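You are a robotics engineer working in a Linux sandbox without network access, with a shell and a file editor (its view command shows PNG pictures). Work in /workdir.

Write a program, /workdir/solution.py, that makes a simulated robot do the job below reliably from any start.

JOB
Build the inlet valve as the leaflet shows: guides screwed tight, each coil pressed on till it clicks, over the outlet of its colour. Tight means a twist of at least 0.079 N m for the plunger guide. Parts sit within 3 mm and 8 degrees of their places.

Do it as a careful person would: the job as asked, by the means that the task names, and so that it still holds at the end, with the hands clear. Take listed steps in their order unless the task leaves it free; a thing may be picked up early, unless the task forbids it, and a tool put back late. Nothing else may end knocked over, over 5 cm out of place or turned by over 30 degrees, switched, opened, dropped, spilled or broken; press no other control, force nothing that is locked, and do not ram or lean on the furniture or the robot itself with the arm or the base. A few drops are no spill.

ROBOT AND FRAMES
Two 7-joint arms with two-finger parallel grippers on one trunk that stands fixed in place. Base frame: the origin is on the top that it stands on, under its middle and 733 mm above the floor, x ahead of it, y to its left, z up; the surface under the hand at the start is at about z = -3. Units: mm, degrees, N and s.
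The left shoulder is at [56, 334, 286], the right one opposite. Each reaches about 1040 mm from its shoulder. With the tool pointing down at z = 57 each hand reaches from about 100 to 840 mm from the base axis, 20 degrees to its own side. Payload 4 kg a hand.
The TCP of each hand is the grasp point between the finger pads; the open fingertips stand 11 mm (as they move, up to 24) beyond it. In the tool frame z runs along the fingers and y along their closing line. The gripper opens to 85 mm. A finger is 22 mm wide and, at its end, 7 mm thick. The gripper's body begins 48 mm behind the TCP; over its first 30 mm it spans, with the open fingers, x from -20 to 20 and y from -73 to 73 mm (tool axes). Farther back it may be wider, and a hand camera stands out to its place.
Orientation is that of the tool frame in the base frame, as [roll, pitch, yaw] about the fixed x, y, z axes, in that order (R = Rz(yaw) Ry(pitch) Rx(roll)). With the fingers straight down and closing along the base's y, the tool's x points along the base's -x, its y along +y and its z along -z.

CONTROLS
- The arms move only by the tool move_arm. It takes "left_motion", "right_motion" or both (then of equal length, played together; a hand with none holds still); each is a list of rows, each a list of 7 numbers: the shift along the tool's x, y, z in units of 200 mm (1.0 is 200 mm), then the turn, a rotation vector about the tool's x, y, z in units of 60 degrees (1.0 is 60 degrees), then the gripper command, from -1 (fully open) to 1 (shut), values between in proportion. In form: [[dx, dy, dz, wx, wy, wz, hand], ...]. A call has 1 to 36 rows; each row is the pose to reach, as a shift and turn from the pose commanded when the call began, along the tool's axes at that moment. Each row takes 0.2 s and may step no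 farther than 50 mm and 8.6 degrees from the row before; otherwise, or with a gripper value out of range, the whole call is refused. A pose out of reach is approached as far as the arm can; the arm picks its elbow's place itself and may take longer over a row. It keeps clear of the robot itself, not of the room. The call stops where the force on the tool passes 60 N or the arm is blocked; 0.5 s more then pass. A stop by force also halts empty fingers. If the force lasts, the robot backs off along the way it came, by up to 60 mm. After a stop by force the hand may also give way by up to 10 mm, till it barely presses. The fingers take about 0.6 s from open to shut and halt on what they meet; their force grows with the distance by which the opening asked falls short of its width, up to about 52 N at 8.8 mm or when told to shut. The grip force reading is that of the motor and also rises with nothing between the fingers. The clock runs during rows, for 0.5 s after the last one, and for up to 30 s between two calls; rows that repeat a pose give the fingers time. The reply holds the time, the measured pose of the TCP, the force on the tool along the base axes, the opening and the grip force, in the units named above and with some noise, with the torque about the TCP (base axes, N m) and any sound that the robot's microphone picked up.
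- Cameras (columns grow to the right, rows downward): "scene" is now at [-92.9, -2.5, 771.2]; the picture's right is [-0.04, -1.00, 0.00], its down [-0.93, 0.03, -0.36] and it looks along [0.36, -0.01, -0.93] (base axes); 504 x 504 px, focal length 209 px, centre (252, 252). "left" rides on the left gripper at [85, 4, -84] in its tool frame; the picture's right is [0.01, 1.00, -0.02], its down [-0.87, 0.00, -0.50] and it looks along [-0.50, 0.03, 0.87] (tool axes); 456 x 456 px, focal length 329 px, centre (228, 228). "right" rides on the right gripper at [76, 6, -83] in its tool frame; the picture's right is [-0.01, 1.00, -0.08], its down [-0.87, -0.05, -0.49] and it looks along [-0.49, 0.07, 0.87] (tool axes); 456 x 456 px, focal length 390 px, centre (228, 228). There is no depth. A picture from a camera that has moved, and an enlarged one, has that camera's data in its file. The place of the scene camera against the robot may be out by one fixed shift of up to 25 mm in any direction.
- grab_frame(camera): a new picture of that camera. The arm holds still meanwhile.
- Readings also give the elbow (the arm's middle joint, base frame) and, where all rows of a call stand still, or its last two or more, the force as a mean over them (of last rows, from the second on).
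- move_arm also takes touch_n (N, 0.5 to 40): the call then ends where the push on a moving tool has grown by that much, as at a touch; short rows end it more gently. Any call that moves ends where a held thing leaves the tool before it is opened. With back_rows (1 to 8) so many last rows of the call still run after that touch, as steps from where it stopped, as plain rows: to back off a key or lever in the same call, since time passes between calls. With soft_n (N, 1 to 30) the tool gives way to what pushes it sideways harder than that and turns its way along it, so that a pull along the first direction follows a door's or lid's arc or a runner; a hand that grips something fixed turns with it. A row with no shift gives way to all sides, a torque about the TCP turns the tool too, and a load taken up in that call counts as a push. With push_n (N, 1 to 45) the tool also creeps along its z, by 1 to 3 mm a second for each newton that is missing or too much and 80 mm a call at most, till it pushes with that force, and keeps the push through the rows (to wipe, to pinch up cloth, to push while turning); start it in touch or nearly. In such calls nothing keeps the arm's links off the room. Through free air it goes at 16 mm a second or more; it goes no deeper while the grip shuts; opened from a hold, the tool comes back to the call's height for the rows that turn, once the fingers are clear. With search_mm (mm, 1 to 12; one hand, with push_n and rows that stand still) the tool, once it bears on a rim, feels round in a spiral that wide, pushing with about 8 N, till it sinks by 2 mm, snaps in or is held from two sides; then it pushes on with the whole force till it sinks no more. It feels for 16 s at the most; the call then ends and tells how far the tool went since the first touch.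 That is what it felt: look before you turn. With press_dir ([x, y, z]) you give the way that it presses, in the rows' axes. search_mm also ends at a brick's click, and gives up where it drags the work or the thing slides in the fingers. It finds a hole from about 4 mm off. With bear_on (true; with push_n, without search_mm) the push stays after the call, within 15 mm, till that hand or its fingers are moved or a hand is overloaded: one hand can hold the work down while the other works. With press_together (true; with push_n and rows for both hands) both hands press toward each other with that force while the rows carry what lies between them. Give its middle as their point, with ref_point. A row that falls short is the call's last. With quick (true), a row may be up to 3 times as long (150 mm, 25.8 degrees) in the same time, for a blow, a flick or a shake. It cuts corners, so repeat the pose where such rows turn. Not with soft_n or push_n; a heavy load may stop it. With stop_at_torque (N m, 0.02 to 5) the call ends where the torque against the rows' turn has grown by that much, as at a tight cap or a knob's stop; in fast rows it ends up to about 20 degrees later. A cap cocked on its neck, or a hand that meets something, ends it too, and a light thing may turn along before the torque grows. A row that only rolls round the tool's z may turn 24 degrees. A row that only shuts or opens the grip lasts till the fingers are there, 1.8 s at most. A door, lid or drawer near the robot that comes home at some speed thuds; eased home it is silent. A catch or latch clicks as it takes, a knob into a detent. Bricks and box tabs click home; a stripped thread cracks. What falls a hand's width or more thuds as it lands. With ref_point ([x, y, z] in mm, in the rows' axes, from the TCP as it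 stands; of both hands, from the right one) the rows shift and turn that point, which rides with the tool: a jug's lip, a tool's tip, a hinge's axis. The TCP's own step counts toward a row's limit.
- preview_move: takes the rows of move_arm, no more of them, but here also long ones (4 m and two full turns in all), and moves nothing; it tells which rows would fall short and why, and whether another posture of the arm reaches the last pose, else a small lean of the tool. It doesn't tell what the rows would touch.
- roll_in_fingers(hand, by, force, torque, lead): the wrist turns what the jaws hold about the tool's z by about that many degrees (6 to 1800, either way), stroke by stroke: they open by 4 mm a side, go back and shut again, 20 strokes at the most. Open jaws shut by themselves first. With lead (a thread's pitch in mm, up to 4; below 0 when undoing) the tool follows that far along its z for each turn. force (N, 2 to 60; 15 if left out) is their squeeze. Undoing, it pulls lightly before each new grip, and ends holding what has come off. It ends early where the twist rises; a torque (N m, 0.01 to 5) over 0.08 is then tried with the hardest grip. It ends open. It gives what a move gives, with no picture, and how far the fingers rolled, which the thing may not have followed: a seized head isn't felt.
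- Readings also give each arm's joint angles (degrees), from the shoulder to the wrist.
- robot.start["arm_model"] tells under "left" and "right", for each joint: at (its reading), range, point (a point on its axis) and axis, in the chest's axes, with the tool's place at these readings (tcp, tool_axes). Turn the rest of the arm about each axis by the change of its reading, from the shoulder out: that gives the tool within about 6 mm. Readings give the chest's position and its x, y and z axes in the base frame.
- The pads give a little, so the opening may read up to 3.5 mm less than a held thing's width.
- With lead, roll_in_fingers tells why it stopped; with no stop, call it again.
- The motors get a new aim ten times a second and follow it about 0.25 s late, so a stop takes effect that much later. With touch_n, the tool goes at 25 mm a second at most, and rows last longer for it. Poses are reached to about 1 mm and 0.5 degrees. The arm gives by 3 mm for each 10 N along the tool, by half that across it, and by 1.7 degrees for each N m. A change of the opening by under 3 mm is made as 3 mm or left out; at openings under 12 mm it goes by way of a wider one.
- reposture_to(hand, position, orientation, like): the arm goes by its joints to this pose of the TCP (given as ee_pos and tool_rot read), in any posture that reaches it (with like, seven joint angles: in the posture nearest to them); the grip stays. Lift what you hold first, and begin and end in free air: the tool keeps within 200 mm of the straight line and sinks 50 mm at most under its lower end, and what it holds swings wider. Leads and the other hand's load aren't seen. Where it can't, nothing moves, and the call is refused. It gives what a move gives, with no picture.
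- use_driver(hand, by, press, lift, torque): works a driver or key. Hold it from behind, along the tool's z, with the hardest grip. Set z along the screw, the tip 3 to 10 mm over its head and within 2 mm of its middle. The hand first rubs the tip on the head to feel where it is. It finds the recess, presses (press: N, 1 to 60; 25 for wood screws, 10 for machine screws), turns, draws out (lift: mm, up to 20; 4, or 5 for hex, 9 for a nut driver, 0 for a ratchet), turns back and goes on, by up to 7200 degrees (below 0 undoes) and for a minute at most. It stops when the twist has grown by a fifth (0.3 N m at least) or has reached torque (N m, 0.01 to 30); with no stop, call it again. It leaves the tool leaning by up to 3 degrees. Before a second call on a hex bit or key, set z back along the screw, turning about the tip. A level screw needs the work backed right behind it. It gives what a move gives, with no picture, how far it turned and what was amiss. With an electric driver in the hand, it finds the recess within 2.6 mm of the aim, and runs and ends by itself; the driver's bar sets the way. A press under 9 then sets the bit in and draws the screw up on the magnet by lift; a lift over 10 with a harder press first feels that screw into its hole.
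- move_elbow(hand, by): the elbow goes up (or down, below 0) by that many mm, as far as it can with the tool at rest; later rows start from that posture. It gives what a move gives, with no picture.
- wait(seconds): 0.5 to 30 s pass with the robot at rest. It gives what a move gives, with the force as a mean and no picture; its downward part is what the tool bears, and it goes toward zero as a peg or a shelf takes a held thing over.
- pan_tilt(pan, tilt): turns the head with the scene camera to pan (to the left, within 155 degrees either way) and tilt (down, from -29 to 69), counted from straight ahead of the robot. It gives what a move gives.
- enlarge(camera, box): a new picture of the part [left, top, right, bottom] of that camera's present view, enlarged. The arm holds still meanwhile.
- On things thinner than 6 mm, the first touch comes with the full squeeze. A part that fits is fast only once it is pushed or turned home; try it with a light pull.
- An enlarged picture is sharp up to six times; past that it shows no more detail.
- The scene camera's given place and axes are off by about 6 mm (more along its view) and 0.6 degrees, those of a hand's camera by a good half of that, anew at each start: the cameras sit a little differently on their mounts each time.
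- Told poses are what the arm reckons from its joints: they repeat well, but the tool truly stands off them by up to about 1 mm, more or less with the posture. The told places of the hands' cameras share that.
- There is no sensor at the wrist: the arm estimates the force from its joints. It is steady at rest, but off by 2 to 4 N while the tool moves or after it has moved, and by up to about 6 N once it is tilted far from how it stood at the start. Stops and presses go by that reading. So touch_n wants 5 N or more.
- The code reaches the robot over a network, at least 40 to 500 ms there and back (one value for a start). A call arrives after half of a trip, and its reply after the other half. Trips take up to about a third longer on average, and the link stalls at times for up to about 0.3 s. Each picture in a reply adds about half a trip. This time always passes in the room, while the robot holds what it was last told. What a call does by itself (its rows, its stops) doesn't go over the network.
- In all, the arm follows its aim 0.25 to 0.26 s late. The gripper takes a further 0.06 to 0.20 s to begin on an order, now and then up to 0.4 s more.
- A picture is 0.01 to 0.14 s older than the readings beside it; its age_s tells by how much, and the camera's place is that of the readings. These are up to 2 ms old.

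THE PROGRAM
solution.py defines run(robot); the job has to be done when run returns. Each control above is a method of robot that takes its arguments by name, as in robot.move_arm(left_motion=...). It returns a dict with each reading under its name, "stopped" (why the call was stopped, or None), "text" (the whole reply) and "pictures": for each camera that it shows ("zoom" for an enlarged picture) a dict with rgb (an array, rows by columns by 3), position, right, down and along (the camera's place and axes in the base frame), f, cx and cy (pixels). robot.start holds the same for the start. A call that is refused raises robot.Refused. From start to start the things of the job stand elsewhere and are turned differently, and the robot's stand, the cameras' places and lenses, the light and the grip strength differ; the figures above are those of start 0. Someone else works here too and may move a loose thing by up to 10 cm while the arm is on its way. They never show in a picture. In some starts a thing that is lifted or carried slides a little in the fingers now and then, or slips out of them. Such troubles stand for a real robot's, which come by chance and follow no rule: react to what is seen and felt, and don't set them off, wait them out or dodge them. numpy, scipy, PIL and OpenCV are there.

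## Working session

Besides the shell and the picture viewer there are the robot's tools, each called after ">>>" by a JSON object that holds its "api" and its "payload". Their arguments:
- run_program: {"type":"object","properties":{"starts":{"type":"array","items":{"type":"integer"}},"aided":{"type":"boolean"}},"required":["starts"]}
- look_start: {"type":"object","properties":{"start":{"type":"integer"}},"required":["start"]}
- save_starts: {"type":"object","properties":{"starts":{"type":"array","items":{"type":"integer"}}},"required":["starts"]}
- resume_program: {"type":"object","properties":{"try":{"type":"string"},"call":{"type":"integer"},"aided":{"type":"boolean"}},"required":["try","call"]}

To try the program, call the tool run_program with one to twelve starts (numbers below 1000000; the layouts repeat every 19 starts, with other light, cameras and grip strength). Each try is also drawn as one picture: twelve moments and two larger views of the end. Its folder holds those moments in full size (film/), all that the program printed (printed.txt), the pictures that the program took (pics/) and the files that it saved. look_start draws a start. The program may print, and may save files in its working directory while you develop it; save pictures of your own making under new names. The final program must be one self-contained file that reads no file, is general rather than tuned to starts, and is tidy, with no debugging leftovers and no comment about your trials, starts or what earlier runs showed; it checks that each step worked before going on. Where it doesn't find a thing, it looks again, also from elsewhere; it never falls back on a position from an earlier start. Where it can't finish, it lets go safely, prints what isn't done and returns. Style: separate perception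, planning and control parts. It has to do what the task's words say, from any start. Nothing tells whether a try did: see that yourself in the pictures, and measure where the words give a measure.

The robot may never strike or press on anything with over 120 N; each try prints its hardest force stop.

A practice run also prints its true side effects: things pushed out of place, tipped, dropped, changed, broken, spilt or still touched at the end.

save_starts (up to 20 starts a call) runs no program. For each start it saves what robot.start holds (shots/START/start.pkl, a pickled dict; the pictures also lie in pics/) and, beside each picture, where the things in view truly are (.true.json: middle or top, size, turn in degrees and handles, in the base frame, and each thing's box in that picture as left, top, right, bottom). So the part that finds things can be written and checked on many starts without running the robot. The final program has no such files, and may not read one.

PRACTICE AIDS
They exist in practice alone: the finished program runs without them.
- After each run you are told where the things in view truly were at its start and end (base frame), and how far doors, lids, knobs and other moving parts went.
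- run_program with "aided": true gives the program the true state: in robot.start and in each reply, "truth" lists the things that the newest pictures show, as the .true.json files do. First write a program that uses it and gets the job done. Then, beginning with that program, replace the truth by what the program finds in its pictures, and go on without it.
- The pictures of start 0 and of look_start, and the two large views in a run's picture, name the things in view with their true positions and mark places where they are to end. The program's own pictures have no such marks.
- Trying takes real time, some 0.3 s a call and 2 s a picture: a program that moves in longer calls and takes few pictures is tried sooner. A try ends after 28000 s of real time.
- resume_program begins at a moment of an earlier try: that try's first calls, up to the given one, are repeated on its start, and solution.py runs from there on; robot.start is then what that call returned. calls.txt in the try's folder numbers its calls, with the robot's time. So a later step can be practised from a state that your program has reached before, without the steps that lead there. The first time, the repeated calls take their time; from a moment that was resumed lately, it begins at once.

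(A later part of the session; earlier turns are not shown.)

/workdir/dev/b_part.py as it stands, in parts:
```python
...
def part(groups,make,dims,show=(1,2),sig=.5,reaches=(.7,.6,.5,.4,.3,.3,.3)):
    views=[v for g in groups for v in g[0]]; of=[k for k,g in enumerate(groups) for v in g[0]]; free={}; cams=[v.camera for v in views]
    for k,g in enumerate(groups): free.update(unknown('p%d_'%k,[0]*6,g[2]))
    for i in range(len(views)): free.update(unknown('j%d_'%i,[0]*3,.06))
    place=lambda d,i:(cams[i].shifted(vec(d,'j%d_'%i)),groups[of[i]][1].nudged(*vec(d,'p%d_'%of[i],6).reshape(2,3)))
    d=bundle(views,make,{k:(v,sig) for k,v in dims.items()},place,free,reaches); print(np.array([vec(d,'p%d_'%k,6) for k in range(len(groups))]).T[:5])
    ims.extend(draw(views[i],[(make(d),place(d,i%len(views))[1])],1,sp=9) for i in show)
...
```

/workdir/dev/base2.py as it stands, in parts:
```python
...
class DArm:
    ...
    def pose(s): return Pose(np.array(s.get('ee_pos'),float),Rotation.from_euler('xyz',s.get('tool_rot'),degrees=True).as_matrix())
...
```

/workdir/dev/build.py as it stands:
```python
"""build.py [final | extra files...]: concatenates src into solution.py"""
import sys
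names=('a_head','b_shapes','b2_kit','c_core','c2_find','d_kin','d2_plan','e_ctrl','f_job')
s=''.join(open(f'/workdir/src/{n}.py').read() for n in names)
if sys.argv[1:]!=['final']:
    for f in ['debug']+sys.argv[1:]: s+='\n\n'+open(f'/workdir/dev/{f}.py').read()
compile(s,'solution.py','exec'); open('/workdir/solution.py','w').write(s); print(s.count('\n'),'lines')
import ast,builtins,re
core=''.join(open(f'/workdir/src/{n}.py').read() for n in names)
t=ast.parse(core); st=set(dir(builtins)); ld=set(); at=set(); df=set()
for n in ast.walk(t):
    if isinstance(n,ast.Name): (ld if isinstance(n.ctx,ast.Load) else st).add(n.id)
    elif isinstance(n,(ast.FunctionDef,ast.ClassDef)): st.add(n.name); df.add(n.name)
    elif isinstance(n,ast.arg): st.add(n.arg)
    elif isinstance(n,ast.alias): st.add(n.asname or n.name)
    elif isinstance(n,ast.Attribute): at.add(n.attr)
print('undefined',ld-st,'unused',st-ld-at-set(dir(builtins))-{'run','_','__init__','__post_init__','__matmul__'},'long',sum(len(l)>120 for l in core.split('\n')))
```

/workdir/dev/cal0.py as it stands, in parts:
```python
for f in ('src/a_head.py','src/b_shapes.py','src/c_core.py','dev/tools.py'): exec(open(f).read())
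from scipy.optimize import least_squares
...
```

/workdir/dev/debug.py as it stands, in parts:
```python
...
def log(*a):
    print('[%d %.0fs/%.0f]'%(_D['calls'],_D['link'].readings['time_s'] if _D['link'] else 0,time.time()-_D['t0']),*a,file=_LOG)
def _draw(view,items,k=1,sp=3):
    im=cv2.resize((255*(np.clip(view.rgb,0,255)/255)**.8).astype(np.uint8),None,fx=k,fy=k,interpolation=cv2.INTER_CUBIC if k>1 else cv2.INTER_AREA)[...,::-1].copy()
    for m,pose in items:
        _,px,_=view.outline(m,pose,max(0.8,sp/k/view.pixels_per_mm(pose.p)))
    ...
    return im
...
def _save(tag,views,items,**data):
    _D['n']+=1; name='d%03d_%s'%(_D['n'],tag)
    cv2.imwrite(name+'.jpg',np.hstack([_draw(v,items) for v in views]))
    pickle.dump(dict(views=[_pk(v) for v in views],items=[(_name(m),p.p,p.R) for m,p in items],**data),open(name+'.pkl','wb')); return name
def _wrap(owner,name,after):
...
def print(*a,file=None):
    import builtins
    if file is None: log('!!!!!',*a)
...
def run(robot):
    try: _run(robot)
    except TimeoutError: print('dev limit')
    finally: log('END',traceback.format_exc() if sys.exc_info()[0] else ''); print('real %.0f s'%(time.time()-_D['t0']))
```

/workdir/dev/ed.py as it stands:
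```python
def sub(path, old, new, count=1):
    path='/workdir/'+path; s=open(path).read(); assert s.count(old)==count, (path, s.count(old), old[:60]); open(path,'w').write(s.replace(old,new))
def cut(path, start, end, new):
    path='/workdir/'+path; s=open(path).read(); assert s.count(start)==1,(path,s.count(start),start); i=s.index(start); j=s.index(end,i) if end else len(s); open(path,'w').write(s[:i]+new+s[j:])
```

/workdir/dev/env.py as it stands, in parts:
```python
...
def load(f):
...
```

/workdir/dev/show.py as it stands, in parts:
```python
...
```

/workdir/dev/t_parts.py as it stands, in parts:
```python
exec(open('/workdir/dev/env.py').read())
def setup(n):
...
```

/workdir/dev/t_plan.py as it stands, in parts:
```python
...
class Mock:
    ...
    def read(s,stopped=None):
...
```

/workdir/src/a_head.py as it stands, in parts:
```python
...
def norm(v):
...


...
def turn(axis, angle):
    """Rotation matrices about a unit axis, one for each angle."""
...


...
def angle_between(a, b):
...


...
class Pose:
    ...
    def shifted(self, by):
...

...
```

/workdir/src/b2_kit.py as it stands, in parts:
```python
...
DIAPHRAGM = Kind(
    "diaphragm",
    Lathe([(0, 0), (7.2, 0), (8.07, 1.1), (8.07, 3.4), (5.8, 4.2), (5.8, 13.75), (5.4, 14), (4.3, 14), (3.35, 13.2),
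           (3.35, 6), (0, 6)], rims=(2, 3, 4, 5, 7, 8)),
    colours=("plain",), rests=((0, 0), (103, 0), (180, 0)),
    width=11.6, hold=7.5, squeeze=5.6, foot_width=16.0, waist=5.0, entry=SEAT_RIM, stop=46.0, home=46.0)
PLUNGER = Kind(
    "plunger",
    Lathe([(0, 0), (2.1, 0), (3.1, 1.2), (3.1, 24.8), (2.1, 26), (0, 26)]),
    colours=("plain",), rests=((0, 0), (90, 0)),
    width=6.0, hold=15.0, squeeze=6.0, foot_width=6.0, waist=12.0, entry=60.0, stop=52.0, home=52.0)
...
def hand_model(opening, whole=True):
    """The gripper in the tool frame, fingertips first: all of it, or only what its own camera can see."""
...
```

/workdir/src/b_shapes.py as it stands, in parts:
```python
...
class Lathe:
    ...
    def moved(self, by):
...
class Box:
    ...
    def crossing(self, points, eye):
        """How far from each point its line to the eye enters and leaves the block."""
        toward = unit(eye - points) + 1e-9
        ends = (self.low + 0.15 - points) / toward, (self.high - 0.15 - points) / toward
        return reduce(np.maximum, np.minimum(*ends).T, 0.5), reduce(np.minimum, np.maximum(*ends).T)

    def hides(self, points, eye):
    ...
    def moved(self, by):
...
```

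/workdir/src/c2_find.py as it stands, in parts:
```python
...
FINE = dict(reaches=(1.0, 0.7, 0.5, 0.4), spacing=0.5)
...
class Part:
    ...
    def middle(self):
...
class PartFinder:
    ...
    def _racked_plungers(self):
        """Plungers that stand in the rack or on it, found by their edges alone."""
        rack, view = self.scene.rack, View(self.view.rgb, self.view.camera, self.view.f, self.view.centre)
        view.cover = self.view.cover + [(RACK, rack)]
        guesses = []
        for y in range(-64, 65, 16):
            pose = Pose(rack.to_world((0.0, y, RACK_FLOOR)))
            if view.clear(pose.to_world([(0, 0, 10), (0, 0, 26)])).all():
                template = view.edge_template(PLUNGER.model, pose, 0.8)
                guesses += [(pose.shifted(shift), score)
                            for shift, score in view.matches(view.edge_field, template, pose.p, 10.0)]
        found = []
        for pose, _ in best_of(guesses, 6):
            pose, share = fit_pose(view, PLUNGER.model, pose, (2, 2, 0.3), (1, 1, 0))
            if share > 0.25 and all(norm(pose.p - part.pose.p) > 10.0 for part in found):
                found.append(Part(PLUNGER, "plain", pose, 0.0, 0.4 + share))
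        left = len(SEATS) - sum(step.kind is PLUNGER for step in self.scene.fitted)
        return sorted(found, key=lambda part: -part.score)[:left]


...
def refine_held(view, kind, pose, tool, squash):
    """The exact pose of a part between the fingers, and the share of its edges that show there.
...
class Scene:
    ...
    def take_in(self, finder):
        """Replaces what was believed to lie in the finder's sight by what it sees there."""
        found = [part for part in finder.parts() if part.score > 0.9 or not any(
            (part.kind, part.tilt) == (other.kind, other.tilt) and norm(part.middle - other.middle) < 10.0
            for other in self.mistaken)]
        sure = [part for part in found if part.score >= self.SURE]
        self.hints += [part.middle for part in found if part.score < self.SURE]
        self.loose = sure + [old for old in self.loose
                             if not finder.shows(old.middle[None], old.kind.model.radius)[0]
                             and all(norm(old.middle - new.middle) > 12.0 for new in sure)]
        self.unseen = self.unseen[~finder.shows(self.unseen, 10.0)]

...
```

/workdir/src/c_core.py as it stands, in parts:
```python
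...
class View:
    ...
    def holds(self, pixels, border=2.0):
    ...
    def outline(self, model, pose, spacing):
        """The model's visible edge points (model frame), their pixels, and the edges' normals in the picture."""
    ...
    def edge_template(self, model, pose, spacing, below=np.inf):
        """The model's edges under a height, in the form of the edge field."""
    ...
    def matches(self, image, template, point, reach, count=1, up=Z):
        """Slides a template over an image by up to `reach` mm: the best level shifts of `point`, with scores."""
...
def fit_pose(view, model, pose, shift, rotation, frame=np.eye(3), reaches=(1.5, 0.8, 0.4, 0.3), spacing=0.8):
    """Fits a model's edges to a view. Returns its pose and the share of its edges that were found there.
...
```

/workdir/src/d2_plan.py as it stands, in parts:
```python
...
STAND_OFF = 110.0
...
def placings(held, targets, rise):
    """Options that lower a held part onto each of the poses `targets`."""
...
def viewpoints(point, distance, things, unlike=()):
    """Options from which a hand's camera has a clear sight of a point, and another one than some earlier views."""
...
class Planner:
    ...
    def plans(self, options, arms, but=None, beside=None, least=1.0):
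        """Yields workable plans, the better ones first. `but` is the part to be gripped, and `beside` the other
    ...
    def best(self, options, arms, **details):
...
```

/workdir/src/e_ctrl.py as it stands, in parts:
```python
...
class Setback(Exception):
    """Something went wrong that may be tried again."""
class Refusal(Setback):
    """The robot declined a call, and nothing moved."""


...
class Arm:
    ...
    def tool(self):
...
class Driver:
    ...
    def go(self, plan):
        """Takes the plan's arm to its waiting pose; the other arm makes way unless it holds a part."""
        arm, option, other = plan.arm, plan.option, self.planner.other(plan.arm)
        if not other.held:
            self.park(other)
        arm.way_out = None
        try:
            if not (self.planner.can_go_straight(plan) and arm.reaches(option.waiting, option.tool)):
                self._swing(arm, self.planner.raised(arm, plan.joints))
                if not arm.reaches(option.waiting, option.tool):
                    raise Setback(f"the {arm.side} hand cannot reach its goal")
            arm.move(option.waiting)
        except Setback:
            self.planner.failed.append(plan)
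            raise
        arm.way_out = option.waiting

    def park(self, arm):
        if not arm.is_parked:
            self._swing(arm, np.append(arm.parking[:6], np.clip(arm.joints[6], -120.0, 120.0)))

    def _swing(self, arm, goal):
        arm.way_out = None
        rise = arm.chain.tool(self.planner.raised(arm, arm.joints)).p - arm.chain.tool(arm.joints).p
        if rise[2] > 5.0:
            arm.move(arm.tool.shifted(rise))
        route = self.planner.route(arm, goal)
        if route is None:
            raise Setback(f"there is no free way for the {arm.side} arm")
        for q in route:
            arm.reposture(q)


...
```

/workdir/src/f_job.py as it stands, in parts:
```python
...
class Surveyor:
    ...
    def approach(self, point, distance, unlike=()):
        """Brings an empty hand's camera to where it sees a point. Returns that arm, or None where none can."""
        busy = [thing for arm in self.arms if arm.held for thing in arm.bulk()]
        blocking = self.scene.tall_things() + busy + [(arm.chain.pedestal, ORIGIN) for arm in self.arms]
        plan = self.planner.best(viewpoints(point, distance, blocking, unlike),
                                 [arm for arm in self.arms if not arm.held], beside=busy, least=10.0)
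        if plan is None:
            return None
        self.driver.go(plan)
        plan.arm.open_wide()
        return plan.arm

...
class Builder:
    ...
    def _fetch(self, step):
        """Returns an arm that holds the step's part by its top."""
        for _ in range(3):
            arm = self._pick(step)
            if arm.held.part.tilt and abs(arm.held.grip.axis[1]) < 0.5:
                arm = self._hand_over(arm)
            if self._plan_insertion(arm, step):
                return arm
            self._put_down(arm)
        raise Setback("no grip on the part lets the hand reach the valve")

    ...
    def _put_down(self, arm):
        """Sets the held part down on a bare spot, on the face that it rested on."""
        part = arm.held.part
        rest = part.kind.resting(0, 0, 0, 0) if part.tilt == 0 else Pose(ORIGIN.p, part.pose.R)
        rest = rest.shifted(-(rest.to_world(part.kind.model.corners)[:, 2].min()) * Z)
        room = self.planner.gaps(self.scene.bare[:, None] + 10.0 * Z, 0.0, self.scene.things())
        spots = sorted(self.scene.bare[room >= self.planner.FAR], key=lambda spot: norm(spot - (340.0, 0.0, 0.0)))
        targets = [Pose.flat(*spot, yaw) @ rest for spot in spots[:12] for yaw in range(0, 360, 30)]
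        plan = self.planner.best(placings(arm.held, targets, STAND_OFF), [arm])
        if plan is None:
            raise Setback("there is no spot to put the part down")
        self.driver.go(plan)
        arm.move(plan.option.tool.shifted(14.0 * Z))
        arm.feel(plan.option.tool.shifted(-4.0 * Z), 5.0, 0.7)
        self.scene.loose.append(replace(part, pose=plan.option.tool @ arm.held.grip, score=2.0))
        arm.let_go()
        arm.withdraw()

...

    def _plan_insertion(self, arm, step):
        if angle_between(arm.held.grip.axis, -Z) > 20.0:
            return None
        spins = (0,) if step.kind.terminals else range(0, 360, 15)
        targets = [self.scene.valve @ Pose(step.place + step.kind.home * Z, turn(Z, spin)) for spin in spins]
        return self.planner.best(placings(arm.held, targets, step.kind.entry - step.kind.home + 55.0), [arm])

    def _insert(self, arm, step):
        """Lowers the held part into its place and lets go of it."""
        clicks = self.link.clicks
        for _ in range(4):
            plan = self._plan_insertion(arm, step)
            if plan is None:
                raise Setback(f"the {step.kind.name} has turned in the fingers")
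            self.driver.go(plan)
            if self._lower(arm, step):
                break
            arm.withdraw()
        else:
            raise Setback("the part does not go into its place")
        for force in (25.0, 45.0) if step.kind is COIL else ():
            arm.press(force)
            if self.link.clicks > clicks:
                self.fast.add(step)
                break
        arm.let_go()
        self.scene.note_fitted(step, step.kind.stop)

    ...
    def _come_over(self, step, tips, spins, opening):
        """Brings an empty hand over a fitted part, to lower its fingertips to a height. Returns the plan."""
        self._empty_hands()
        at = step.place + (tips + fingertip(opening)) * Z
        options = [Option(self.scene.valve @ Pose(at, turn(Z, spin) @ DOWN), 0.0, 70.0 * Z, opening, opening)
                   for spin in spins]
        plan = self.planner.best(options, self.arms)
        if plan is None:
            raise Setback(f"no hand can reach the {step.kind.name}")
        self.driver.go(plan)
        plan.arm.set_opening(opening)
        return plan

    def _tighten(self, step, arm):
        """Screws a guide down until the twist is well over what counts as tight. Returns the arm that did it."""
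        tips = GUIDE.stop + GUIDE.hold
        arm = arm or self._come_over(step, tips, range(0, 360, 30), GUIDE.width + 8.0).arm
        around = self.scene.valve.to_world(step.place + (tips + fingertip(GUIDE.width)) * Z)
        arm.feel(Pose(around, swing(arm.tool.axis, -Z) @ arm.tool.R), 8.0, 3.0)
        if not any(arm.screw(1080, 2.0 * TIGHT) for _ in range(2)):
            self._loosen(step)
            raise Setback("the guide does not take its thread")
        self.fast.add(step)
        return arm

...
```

```bash
cd /workdir && sed -n '/=====/,$p' runs/028_start0/log.txt | grep -v -e route -e ' go [lr]' | cut -d']' -f2- | sed 's/  */ /g' | cut -c1-150 | head -75
```

```text
 ===== diaphragm over the red outlet
 found p(387,178)0.79 cb(274,-85)0.71 d(309,77)1.09 d(305,2)1.11 d016_find
 rest diap 0.91 d [-0.6 -0.1 -0. ] rot [-0. 0.1 0. ] ERR [-0.8 -0.3 -0.3] tilt 0/0 d017_rest
 last diap 0.87 d [0.6 0.2 0. ] rot [ 0.1 0.1 -0. ] ERR [-0.2 -0.1 -0.3] tilt 0/0 d018_last
 took right diaphragm o 8.8 gf 29.2 grip [ 0.2 -0.54 7.58]
 held diap 0.52 d [-0.1 0.3 -0. ] rot [-0. 0.1 0.2] ERR [-0.3 0.2 0.1] tilt 2/0 d019_held
 place [-0.39 -0. 0. ]
 move_arm r [384.6, 40.2, 74.4] F [-2.0, -2.0, 2.2] o 8.8 touch []
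 let go at [ 0.54 51.64 45.7 ]
 seat diap 0.78 d [ 0.5 0.4 -0. ] rot [0. 0.2 0. ] ERR [-0.3 0.2 -0.3] tilt 0/0 d020_seat
 examined diaphragm over the red outlet 46.000032402254384
 ===== diaphragm over the blue outlet
 found p(389,223)0.84 d(309,76)1.08 d021_find
 rest diap 0.91 d [-0.7 0.3 -0. ] rot [0. 0.1 0. ] ERR [ 0.3 0.1 -0.3] tilt 0/0 d022_rest
 last diap 0.87 d [ 0. 0. -0.] rot [ 0. -0. -0.] ERR [ 0.3 0.1 -0.3] tilt 0/0 d023_last
 took right diaphragm o 9.2 gf 16.5 grip [ 0.07 -0.09 7.78]
 held diap 0.52 d [-0.4 -0.3 -0. ] rot [0. 0.3 0. ] ERR [-0.7 -0.1 1. ] tilt 1/0 d024_held
 place [-0.08 -0.17 0. ]
 let go at [ 0.02 -0.16 46. ]
 seat diap 0.81 d [-0.2 -0.1 -0. ] rot [ 0.1 -0. 0. ] ERR [ 0.5 -0.3 -0.3] tilt 0/0 d025_seat
 examined diaphragm over the blue outlet 46.00000506355526
 ===== diaphragm over the green outlet
 found d(395,-134)1.11 p/90(400,-65)0.41 d026_find
 rest diap 0.91 d [ 0.1 0. -0. ] rot [0. 0. 0.] ERR [ 0.1 -0. -0.3] tilt 0/0 d027_rest
 last diap 0.88 d [0.1 0.1 0. ] rot [-0.1 0. 0. ] ERR [ 0.2 0. -0.3] tilt 0/0 d028_last
 took right diaphragm o 9.6 gf 16.9 grip [-0.5 -0.48 7.48]
 held diap 0.52 d [-0.1 0.1 0. ] rot [-0. -0.2 0.1] ERR [-0.2 -0.5 0.4] tilt 0/0 d029_held
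 place [ 0.12 -0.15 0. ]
 move_arm r [380.4, -63.1, 74.6] F [-0.6, -2.5, 1.1] o 9.6 touch []
 let go at [ -0.33 -52.21 46. ]
 seat diap 0.77 d [-0.3 0.7 -0. ] rot [-0. 0. 0.] ERR [-0.2 0.5 -0.3] tilt 0/0 d030_seat
 examined diaphragm over the green outlet 46.00000024824258
 ===== plunger over the red outlet
 found p(390,224)0.87 p(388,179)0.85 p(391,269)0.75 d/103(468,175)0.56 p/90(488,152)0.54 d031_find
 rest plun 0.81 d [ 0. -0.3 -0. ] rot [-0.1 -0.3 -0. ] ERR [ 0.4 -0.2 -0.3] tilt 0/0 d032_rest
 last plun 0.83 d [ 0.1 -0.2 -0. ] rot [-0. -0.1 0. ] ERR [ 0.5 -0.4 -0.3] tilt 0/0 d033_last
 took right plunger o 6.0 gf 50.2 grip [-0.13 -0.27 15.14]
 held plun 0.00 d [0. 0. 0.] rot [ 0. 0. -0.] ERR [-0.4 -0.3 -0.2] tilt 0/0 d034_held
 !!!!! plunger over the red outlet: there is no free way for the left arm
 move_arm r [270.0, 43.5, 36.4] F [-2.1, 0.4, 1.5] o 6.0 touch []
 let go at [-113.87 51.92 0.19]
 ===== plunger over the red outlet
 found cb(275,-85)0.65 p(269,45)0.75 d035_find
 rest plun 0.72 d [ 0.4 -1. -0. ] rot [ 0.1 -0. 0. ] ERR [ 0.3 0.4 -0.3] tilt 0/0 d036_rest
 last plun 0.68 d [ 0.1 -0.1 -0. ] rot [-0. 0.1 0. ] ERR [ 0.4 0.3 -0.3] tilt 0/0 d037_last
 took right plunger o 6.0 gf 50.2 grip [ 0.01 -0.4 14.84]
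 held plun 0.55 d [-0.2 0.4 0. ] rot [ 0.1 0.1 -0. ] ERR [ 0.6 0.4 -0.2] tilt 0/0 d038_held
 sock diap 0.80 d [ 0.4 0.4 -0. ] rot [-0.1 0.1 0. ] ERR [-0.2 0.1 -0.3] tilt 0/0 d039_sock
 place [-0.02 0.73 0. ]
 move_arm r [384.8, 41.1, 88.1] F [-2.6, -0.3, 1.8] o 6.0 touch []
 let go at [ 0.92 52.64 52.2 ]
 seat plun 0.68 d [ 0.6 0.3 -0. ] rot [-0. 0.1 0. ] ERR [-0.3 0.1 -0.3] tilt 0/0 d040_seat
 examined plunger over the red outlet 52.00001782479622
 ===== plunger over the blue outlet
 found p(390,288)0.88 p(390,223)0.87 g/103(471,164)0.82 d041_find
 rest plun 0.77 d [-0.2 -0.3 -0. ] rot [-0.1 0.9 0. ] ERR [-0.1 -0.4 -0.3] tilt 0/0 d042_rest
 last plun 0.76 d [-0.3 0.1 0. ] rot [-0.1 0.3 -0. ] ERR [-0.3 -0.4 -0.3] tilt 0/0 d043_last
 took right plunger o 6.0 gf 51.0 grip [-0.76 -0.22 14.75]
 held plun 0.65 d [ 0. 0.3 -0. ] rot [-0. 0.2 0. ] ERR [-0.2 0.1 0.1] tilt 1/0 d044_held
 sock diap 0.79 d [-0.3 -0.2 -0. ] rot [0.1 0.2 0. ] ERR [ 0.3 -0.1 -0.3] tilt 0/0 d045_sock
 place [-0.02 -0.32 -0. ]
 move_arm r [382.6, -11.0, 87.3] F [-0.6, -1.6, 2.1] o 6.0 touch []
 let go at [ 0.36 -0.26 51.5 ]
 seat plun 0.81 d [-0. -0.1 -0. ] rot [0. 0. 0.] ERR [-0.4 -0.3 -0.3] tilt 0/0 d046_seat
 examined plunger over the blue outlet 52.00000459735325
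 ===== plunger over the green outlet
 found p(388,179)0.85 g/103(470,398)0.87 d/103(467,175)0.70 d047_find
 rest plun 0.29 d [ 0.1 -0.3 0. ] rot [ 0. -0.1 0. ] ERR [ 1.7 109.3 -0.3] tilt 0/1 d048_rest
 found p(388,179)0.91 g/103(470,163)0.92 d049_find
 rest plun 0.75 d [ 0.1 -0.5 -0. ] rot [-1. -0.2 -0. ] ERR [-0.7 -0.2 -0.3] tilt 0/1 d050_rest
 last plun 0.76 d [ 0.1 0.1 -0. ] rot [-0.5 -0.1 -0. ] ERR [-0.6 -0.1 -0.3] tilt 0/0 d051_last
 took left plunger o 6.0 gf 50.5 grip [ 0.59 -0.41 14.74]
 held plun 0.65 d [ 0.9 0.7 -0. ] rot [ 0.1 0.2 -0. ] ERR [ 0.9 0.4 -0.1] tilt 1/0 d052_held
 sock diap 0.79 d [-0.2 0.5 -0. ] rot [ 0. -0.1 0. ] ERR [-0.3 0.1 -0.3] tilt 0/0 d053_sock
 place [ 0.31 0.32 -0. ]
```

```bash
cd /workdir && python3 dev/show.py 028_start0 4 0.7 34 38 44 52 19 24 48 50
```

```text
(no output)
```

View /workdir/dev/m.png

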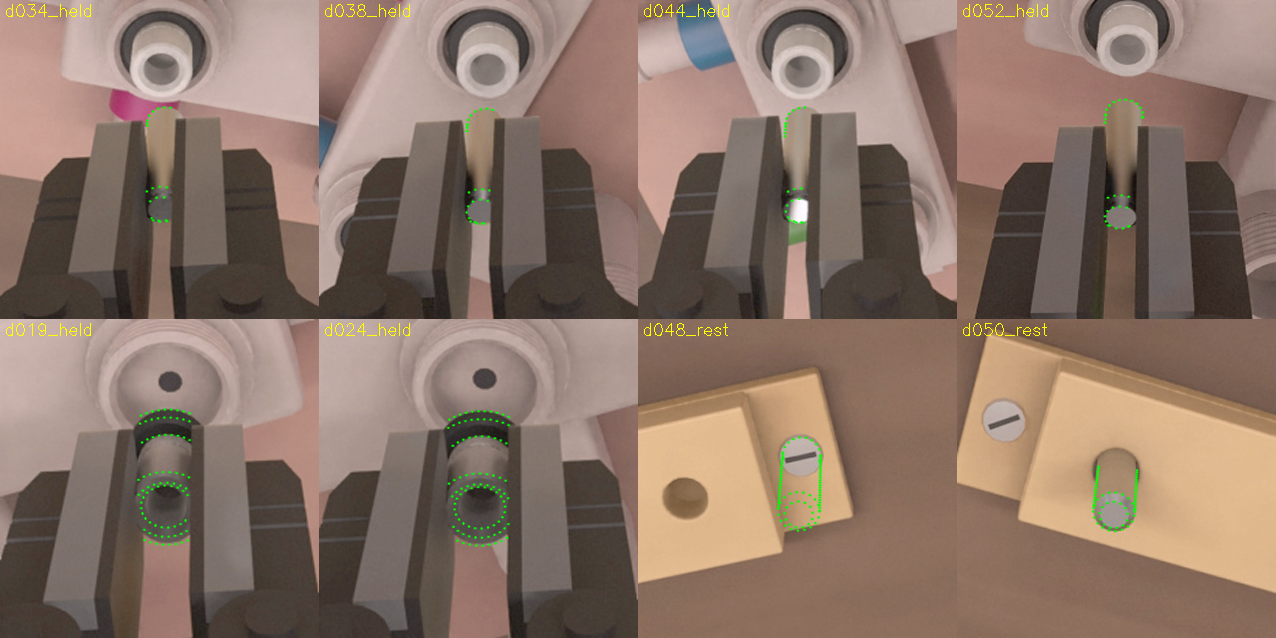

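```bash
cd /workdir && cat > /tmp/t.py <<'EOF'
exec(open('/workdir/dev/env.py').read())
for n in (34,38,44,52,19,24,29):
    d=load(glob.glob(f'runs/028_start0/d{n:03d}*.pkl')[0]); v=d['views'][0]; kind=PLUNGER if n>30 else DIAPHRAGM
    out=[]
    o=[c for c in pickle.load(open(glob.glob(f'runs/028_start0/d{n:03d}*.pkl')[0],'rb'))['views'][0]['cover']][0][0][1]
    for op in (o,o+1,o+2,o+3):
        v.cover[0]=(hand_model(op,False),v.cover[0][1])
        r=refine_held(v,kind,d['guess'],d['tool'],d['squash'])
        out.append('%d: n%d %.2f %s'%(op,len(v.outline(kind.model,d['guess'],.5)[0]),r[1],(d['tool'].R.T@(r[0].p-d['guess'].p))[:2].round(1)))
    print(n,*out)
d=load('runs/028_start0/d034_held'); v=d['views'][0]; pose=d['guess']; tool=d['tool']
for by,s in v.matches(v.edge_field,v.edge_template(PLUNGER.model,pose,.5),PLUNGER.middle(pose),1.5,2,-tool.axis): print(tool.R.T@by,s,fit_pose(v,PLUNGER.model,pose.shifted(by),(.6,.4,0),(.2,.7,1),tool.R,**FINE)[1])
EOF
python3 /tmp/t.py; grep -A6 "held plun 0.00" runs/028_start0/log.txt | cut -c1-170; grep -B4 "held plun 0.00" runs/028_start0/log.txt | cut -c1-170
```

```text
34 4: n45 0.55 [0.1 0.1] 5: n70 0.47 [0.1 0.1] 6: n94 0.34 [0.1 0.2] 7: n129 0.34 [0.1 0.1]
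38 4: n38 0.55 [-0.2  0.4] 5: n70 0.52 [-0.2  0.3] 6: n89 0.48 [-0.2  0.3] 7: n181 0.48 [-0.2  0.3]
44 4: n46 0.65 [0.1 0.3] 5: n70 0.57 [0.1 0.1] 6: n94 0.48 [0.1 0.4] 7: n126 0.46 [0.1 0.4]
52 4: n52 0.65 [1.  0.7] 5: n70 0.62 [1.  0.8] 6: n140 0.55 [1.  0.8] 7: n177 0.34 [0.7 1.4]
19 7: n142 0.52 [-0.1  0.3] 8: n164 0.51 [-0.1  0.3] 9: n194 0.47 [-0.1  0.5] 10: n212 0.45 [-0.1  0.5]
24 8: n167 0.49 [-0.4 -0.3] 9: n194 0.48 [-0.4 -0.3] 10: n216 0.40 [-0.4 -0.2] 11: n243 0.40 [-0.4 -0.2]
29 8: n165 0.51 [-0.1  0.1] 9: n195 0.48 [-0.1  0.1] 10: n213 0.47 [-0.1  0.2] 11: n233 0.50 [-0.1  0.4]
[-0.27  0.2  -0.  ] 0.4800283908843994 0.5493910343604493
[ 1.84 -1.15 -0.  ] -0.12333792448043823 0.1115797044521013
[191 276s/197] held plun 0.00 d [0. 0. 0.] rot [ 0.  0. -0.] ERR [-0.4 -0.3 -0.2] tilt 0/0 d034_held
[191 276s/197] go left [322.  12. 150.] tilt 45 yaw 20 cost 1.8/3.9 open 85.0 q [ 82  34   0 115  55  58  37]
[191 276s/198]    route left None
[191 276s/198] !!!!! plunger over the red outlet: there is no free way for the left arm
[192 278s/199] go right [270.  45.  36.] tilt 0 yaw -105 cost 0.0/0.2 open 14.0 q [ 61  27   0 104   0  49  14]
[196 287s/205]   move_arm r  [270.0, 43.5, 36.4] F [-2.1, 0.4, 1.5] o 6.0 touch  []
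[196 287s/205] let go at [-113.87   51.92    0.19]
[177 258s/185] go right [391. 269.  40.] tilt 0 yaw -105 cost 0.0/0.3 open 20.0 q [61 62  0 33  0 86 14]
[182 263s/188] last plun 0.83 d [ 0.1 -0.2 -0. ] rot [-0.  -0.1  0. ] ERR [ 0.5 -0.4 -0.3] tilt 0/0 d033_last
[185 270s/191] took right plunger o 6.0 gf 50.2 grip [-0.13 -0.27 15.14]
[187 272s/193] go right [384.  41.  88.] tilt 0 yaw -167 cost 0.0/0.4 open 14.0 q [ 49  34   0  91   0  56 -36]
[191 276s/197] held plun 0.00 d [0. 0. 0.] rot [ 0.  0. -0.] ERR [-0.4 -0.3 -0.2] tilt 0/0 d034_held
```

```bash
cd /workdir && python3 - <<'EOF'
exec(open('dev/ed.py').read())
S,F,E,J,D='src/b_shapes.py','src/c2_find.py','src/e_ctrl.py','src/f_job.py','dev/debug.py'
sub(S,'''        return reduce(np.maximum, np.minimum(*ends).T, 0.5), reduce(np.minimum, np.maximum(*ends).T)
''','''        enter, leave = np.minimum(*ends).T, np.maximum(*ends).T
        return reduce(np.maximum, enter, 0.5), reduce(np.minimum, leave, norm(eye - points))
''')
sub(F,'-part.score)[:left]','-part.score)[:2 * left]')
sub(F,'if part.score > 0.9 or not any(','if not any(')
sub(E,'"""The robot declined a call, and nothing moved."""','"""A move cannot be made; no harm is done."""')
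sub(E,'''raise Setback(f"the {arm.side} hand cannot reach its goal")''','''raise Refusal(f"the {arm.side} hand cannot reach its goal")''')
sub(E,'''raise Setback(f"there is no free way''','''raise Refusal(f"there is no free way''')
sub(E,'''    def park(self, arm):''','''    def go_any(self, plans):
        """Follows the first of some plans whose waiting pose can be reached. Returns that plan, or None."""
        for plan in islice(plans, 8):
            with suppress(Refusal):
                self.go(plan)
                return plan
        return None

    def park(self, arm):''')
sub(J,'''        plan = self.planner.best(viewpoints(point, distance, blocking, unlike),
                                 [arm for arm in self.arms if not arm.held], beside=busy, least=10.0)
        if plan is None:
            return None
        self.driver.go(plan)
''','''        options, free = viewpoints(point, distance, blocking, unlike), [arm for arm in self.arms if not arm.held]
        plan = self.driver.go_any(self.planner.plans(options, free, beside=busy, least=10.0))
        if plan is None:
            return None
''')
sub(J,'''        plan = self.planner.best(placings(arm.held, targets, STAND_OFF), [arm])
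        if plan is None:
            raise Setback("there is no spot to put the part down")
        self.driver.go(plan)
''','''        plan = self.driver.go_any(self.planner.plans(placings(arm.held, targets, STAND_OFF), [arm]))
        if plan is None:
            raise Setback("there is no spot to put the part down")
''')
sub(J,'if self._plan_insertion(arm, step):','if any(self._insertions(arm, step)):')
cut(J,'    def _plan_insertion(','    def _insert(','''    def _insertions(self, arm, step):
        """The plans by which an arm can fit the part that it holds."""
        if angle_between(arm.held.grip.axis, -Z) > 25.0:
            return []
        spins = (0,) if step.kind.terminals else range(0, 360, 15)
        targets = [self.scene.valve @ Pose(step.place + step.kind.home * Z, turn(Z, spin)) for spin in spins]
        return self.planner.plans(placings(arm.held, targets, step.kind.entry - step.kind.home + 55.0), [arm])

''')
sub(J,'''            plan = self._plan_insertion(arm, step)
            if plan is None:
                raise Setback(f"the {step.kind.name} has turned in the fingers")
            self.driver.go(plan)
''','''            if not self.driver.go_any(self._insertions(arm, step)):
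                raise Setback(f"the {step.kind.name} cannot be fitted as it lies in the fingers")
''')
sub(J,'''        plan = self.planner.best(options, self.arms)
        if plan is None:
            raise Setback(f"no hand can reach the {step.kind.name}")
        self.driver.go(plan)
''','''        plan = self.driver.go_any(self.planner.plans(options, self.arms))
        if plan is None:
            raise Setback(f"no hand can reach the {step.kind.name}")
''')
sub(D,"    cv2.imwrite(name+'.jpg',np.hstack([_draw(v,items) for v in views]))\n","")
sub(D,"    except TimeoutError: print('dev limit')\n","    except TimeoutError: print('dev limit')\n    except Exception: log(traceback.format_exc()); print('CRASH, see log')\n")
EOF
python3 dev/build.py; cat > dev/lg.sh <<'EOF'
#!/bin/bash
# lg.sh run from to : compact log between two step patterns
sed -n "/===== $2/,/===== ${3:-zzz}/p" /workdir/runs/$1/log.txt | grep -v -e ' route ' -e ' found ' | sed 's/^\[\([0-9]*\) [^]]*\]/\1/; s/  */ /g; s/-\?0\. /0 /g; s/\[ /[/g; s/ \]/]/g; s/ over the//; s/ outlet//' | cut -c1-${W:-150}
EOF
chmod +x dev/lg.sh; dev/lg.sh 028_start0 guide | head -12
```

```text
2220 lines
undefined {'refusal', 'setback'} unused set() long 10
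289 ===== guide red
289 go left [477. 153. 27.] tilt 13 yaw 120 cost 0.6/1.0 open 41.5 q [21 24 9 114 -23 35 65]
294 rest guid 0.77 d [0.3 -0.1 0] rot [-0.2 -0.1 -3.7] ERR [0 0.2 -0.2] tilt 103/103 d056_rest
294 go left [477. 152. 27.] tilt 13 yaw 116 cost 0.7/0.7 open 41.5 q [20 25 9 114 -24 36 70]
299 last guid 0.77 d [0.1 0 0] rot [0.1 0 0.2] ERR [0.1 0.3 -0.2] tilt 103/103 d057_last
302 took left guide o 26.8 gf 41.2 grip [6.83 -0.13 -9.2]
304 go left [400 4. 186.] tilt 40 yaw -91 cost 4.3/5.2 open 35.5 q [17 16 4 116 -54 52 -66]
308 held guid 0.82 d [-0.1 0 0] rot [0 0 0.1] ERR [0.1 0.5 -0.4] tilt 50/50 d058_held
308 go right [400 -39. 202.] tilt 50 yaw -180 cost 0.0/0.6 open 28.4 q [0 16 6 118 -57 68 40]
314 END Traceback (most recent call last):
 File "solution.py", line 2213, in run
 try: _run(robot)
```

>>> {"api": "run_program", "payload": {"starts": [0,1], "aided": true}}

```text
start 0: the program ran to its end; ended at 1029 s after 553 calls; force stops 0; side effects: none; picture: runs/029_start0/film.png
truly, at the start (base frame, mm): steel plunger middle [391.0, 269.0, 14.0], turned -92.0 degrees; valve diaphragm middle [309.0, 77.0, 4.0], turned 160.0 degrees; steel plunger middle [390.0, 224.0, 14.0], turned -92.0 degrees; valve diaphragm middle [396.0, -134.0, 4.0], turned 44.0 degrees; steel plunger middle [389.0, 179.0, 14.0], turned -92.0 degrees; inlet sieve middle [184.0, -342.0, 7.0], turned -42.0 degrees; plunger guide middle [472.0, 163.0, 9.0], turned 116.0 degrees; red valve coil middle [206.0, -181.0, 10.0], turned -19.0 degrees; plunger guide middle [471.0, 398.0, 9.0], turned 136.0 degrees; blue valve coil middle [278.0, -85.0, 10.0], turned -53.0 degrees; plunger guide middle [548.0, 244.0, 9.0], turned 128.0 degrees; green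 valve coil middle [508.0, -16.0, 10.0], turned -87.0 degrees; inlet valve leaflet middle [688.0, -100.0, 129.0], turned -98.0 degrees
truly, at the end (base frame, mm): inlet sieve middle [439.0, -13.0, 54.0], turned -44.0 degrees; plunger guide middle [383.0, -11.0, 63.0], turned -179.0 degrees; red valve coil middle [387.0, 41.0, 71.0], turned -92.0 degrees; plunger guide middle [384.0, 41.0, 63.0], turned -118.0 degrees; blue valve coil middle [386.0, -11.0, 71.0], turned -92.0 degrees; plunger guide middle [381.0, -63.0, 63.0], turned -133.0 degrees; green valve coil middle [384.0, -63.0, 71.0], turned -92.0 degrees
The valve is built.
real 806 s

start 1: the program ran to its end; ended at 1643 s after 1007 calls; force stops 0; side effects: none; picture: runs/029_start1/film.png
truly, at the start (base frame, mm): valve diaphragm middle [362.0, 128.0, 5.0], turned 53.0 degrees; valve diaphragm middle [330.0, 287.0, 5.0], turned -123.0 degrees; plunger guide middle [367.0, 19.0, 10.0], turned -83.0 degrees; red valve coil middle [340.0, -176.0, 11.0], turned -174.0 degrees; plunger guide middle [118.0, 253.0, 10.0], turned 45.0 degrees; blue valve coil middle [248.0, -184.0, 11.0], turned -168.0 degrees; plunger guide middle [491.0, 245.0, 10.0], turned 25.0 degrees; green valve coil middle [307.0, -239.0, 11.0], turned -47.0 degrees; inlet valve leaflet middle [581.0, -86.0, 131.0], turned -88.0 degrees
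truly, at the end (base frame, mm): valve diaphragm middle [275.0, -98.0, 51.0], turned 33.0 degrees; steel plunger middle [275.0, -98.0, 63.0], turned -56.0 degrees; inlet sieve middle [205.0, -465.0, 8.0], turned -1.0 degrees; plunger guide middle [273.0, -46.0, 64.0], turned -176.0 degrees; red valve coil middle [340.0, -176.0, 11.0], turned -174.0 degrees; plunger guide middle [118.0, 253.0, 10.0], turned 45.0 degrees; blue valve coil middle [248.0, -184.0, 11.0], turned -168.0 degrees; plunger guide middle [271.0, 6.0, 64.0], turned -115.0 degrees; green valve coil middle [307.0, -239.0, 11.0], turned -47.0 degrees
diaphragm over the red outlet: the grip on the diaphragm failed
diaphragm over the blue outlet: the grip on the diaphragm failed
diaphragm over the blue outlet: the grip on the diaphragm failed
diaphragm over the blue outlet: the grip on the diaphragm failed
diaphragm over the blue outlet: the grip on the diaphragm failed
diaphragm over the blue outlet: the grip on the diaphragm failed
diaphragm over the blue outlet: the diaphragm slipped out of the fingers
diaphragm over the blue outlet: the grip on the diaphragm failed
diaphragm over the blue outlet: the grip on the diaphragm failed
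diaphragm over the green outlet: the grip on the diaphragm failed
diaphragm over the green outlet: the grip on the diaphragm failed
guide over the green outlet: no guide was found
guide over the green outlet: no guide was found
Not done: guide over the green outlet, coil over the red outlet, coil over the blue outlet, coil over the green outlet, sieve in the inlet.
real 1174 s
```

```bash
cd /workdir && dev/lg.sh 029_start1 diaphragm plunger | grep -e took -e held -e seat -e 'let go' -e move_arm | head -30; echo; dev/lg.sh 029_start1 "guide over the green" | head -30; grep "found" runs/029_start1/log.txt | head -1; sed -n 104,112p runs/029_start1/calls.txt | cut -c1-200
```

```text
107 let go at [-171.94 199.19 0]
122 took right diaphragm o 8.0 gf 10.5 grip [-0.07 0.04 7.58]
128 held diap 0.56 d [0.6 0 0] rot [0 0 0.] ERR [0.1 -0.1 -0.1] tilt 0/0 d022_held
132 move_arm r [271.0, 5.0, 75.9] F [-0.3, -0.6, 0.1] o 8.0 touch []
132 let go at [-0.56 52.42 45.9]
135 seat diap 0.79 d [0.1 0.1 0] rot [-0.2 0 0] ERR [0.3 0 -0.3] tilt 0/0 d023_seat
148 let go at [70.24 330.64 0]
163 let go at [70.46 330.82 0]
178 let go at [70.83 331. 0]
193 let go at [71.43 331.36 0]
208 let go at [71.39 331.62 0]
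223 took right diaphragm o 8.0 gf 9.3 grip [-0.2 -0.61 8.28]
225 move_arm r [334.7, 285.9, 125.5] F [0.1, -0.3, -1.6] o 5.2 stopped in row 4 (right hand): the held thing left the tool; the commanded pose is now 
260 let go at [-172.13 199.64 0]
277 let go at [75.55 332.95 0]
292 took right diaphragm o 8.0 gf 9.0 grip [-0.05 0.03 8.18]
298 held diap 0.64 d [-0.2 0.3 0] rot [0 0.2 0] ERR [-0.1 -0.4 0.5] tilt 0/0 d052_held
302 move_arm r [272.6, -45.9, 76.5] F [-0.5, 0.3, 0.8] o 8.0 touch []
302 let go at [-0.38 0.38 45.9]
305 seat diap 0.77 d [-0.2 0.5 0] rot [-0.1 0 0] ERR [-0.1 0.5 -0.3] tilt 0/0 d053_seat
318 let go at [-172.06 199.59 0]
339 let go at [-104.27 248.09 0]
354 took right diaphragm o 8.0 gf 9.0 grip [-0.39 0.34 7.98]
360 held diap 0.65 d [-0.1 0.2 0] rot [0 0.2 0.1] ERR [-0.5 -0.1 0.1] tilt 0/0 d065_held
364 move_arm r [274.7, -98.4, 76.7] F [-0.3, -0.1, -0.3] o 8.0 touch []
364 let go at [-0.04 -52.3 46.3]
367 seat diap 0.82 d [0.4 0.2 0] rot [0 0.1 0] ERR [0.4 0.2 -0.3] tilt 0/0 d066_seat

557 ===== guide green
557 go right [157. 246. 133.] tilt 15 yaw 160 cost 0.6/1.7 open 85.0 q [72 45 0 73 -17 62 -84]
569 rest guid 0.59 d [-0.4 0.1 0] rot [-0.2 0.2 0.1] ERR [0.4 0.8 -0.2] tilt 103/103 d102_rest
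587 go left [287. 177. 173.] tilt 0 yaw 140 cost 0.0/1.1 open 85.0 q [-26 23 -75 126 28 51 -27]
593 go left [219. 466. 174.] tilt 15 yaw -140 cost 0.6/1.3 open 85.0 q [-41 10 0 126 0 59 0]
598 go left [217. -348. 174.] tilt 15 yaw -140 cost 0.6/1.3 open 85.0 q [71 57 0 41 -14 77 -108]
602 go left [382. -32. 173.] tilt 0 yaw -160 cost 0.0/0.3 open 85.0 q [48 31 0 91 0 59 -68]
605 go left [115. 5. 173.] tilt 0 yaw -180 cost 0.0/0.3 open 85.0 q [80 13 0 119 0 48 -80]
608 go left [70 -40 173.] tilt 0 yaw -180 cost 0.0/0.3 open 85.0 q [88 18 0 112 0 50 -88]
611 go left [70 41. 173.] tilt 0 yaw 160 cost 0.0/0.3 open 85.0 q [88 9 0 125 0 46 -68]
614 go left [517. 148. 173.] tilt 0 yaw -160 cost 0.0/0.3 open 85.0 q [22 32 0 89 0 59 -42]
617 go left [154. -242. 161.] tilt 15 yaw -160 cost 0.6/1.0 open 85.0 q [73 43 0 73 -17 65 -86]
620 go left [22. -64. 161.] tilt 15 yaw 160 cost 0.6/0.9 open 85.0 q [85 26 0 105 -16 57 -55]
623 go left [75. -207. 161.] tilt 15 yaw -120 cost 0.6/1.0 open 85.0 q [83 31 0 95 -13 42 -134]
626 go left [523. 154. 173.] tilt 0 yaw -60 cost 0.0/0.4 open 85.0 q [21 32 0 88 0 60 -141]
629 go right [19. 73. 161.] tilt 15 yaw -160 cost 0.6/1.8 open 85.0 q [85 27 0 103 -16 58 -56]
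639 go right [520 -319. 173.] tilt 0 yaw 160 cost 0.0/0.6 open 85.0 q [1 28 0 95 0 56 -21]
642 go left [30 -207. 161.] tilt 15 yaw -120 cost 0.6/1.9 open 85.0 q [89 31 0 96 -12 41 -140]
652 go left [529. 176. 161.] tilt 15 yaw -40 cost 0.6/1.1 open 85.0 q [14 26 0 105 -11 36 -146]
655 go right [157. 251. 161.] tilt 15 yaw 160 cost 0.6/1.7 open 85.0 q [73 44 0 70 -16 66 -86]
665 go right [-83. 69. 161.] tilt 15 yaw -100 cost 0.6/1.3 open 85.0 q [82 40 -39 89 16 71 -43]
671 go right [549. -339. 173.] tilt 0 yaw 100 cost 0.0/0.6 open 85.0 q [-1 31 0 89 0 59 -79]
677 go left [600 229. 104.] tilt 45 yaw -80 cost 1.8/2.4 open 85.0 q [-13 48 0 92 -56 59 -48]
683 go left [50 -218. 137.] tilt 30 yaw -120 cost 1.2/2.0 open 85.0 q [80 31 0 109 -51 24 -97]
689 go right [84. 212. 161.] tilt 15 yaw 120 cost 0.6/1.8 open 85.0 q [82 32 0 94 -13 43 -133]
701 go right [264. -508. 161.] tilt 15 yaw 120 cost 0.6/1.4 open 85.0 q [-46 18 0 118 -4 59 -12]
707 go right [602. -383. 161.] tilt 15 yaw 100 cost 0.6/0.9 open 85.0 q [-13 43 0 72 -15 71 -61]
710 go right [-81. -434. 137.] tilt 30 yaw 40 cost 1.2/2.1 open 85.0 q [-142 23 0 125 1 62 1]
716 go right [39. 212. 161.] tilt 15 yaw 120 cost 0.6/2.1 open 85.0 q [88 31 0 95 -12 42 -139]
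724 go right [616. -379. 137.] tilt 30 yaw 80 cost 1.2/1.9 open 85.0 q [-21 46 0 77 -32 67 -63]
[94 150s/103] found p(266,143)0.88 p(264,189)0.82 p(255,120)0.78 p(262,234)0.76 cr(340,-171)0.97 cg(305,-241)1.02 cb(247,-179)0.97 g/103(490,246)0.98 g/103(367,20)0.76 g/103(117,254)1.07 d(362,129)1.12 d(330,288)1.10 d(93,146)1.13 p(169,418)0.40 p(167,-396)0.39 d015_find
104 168.4 s enlarge
105 171.3 s move_arm
106 172.8 s move_arm
107 174.0 s move_arm
108 175.0 s move_arm
109 176.5 s move_arm
110 176.9 s preview_move
111 178.7 s move_arm
112 180.0 s move_arm
```

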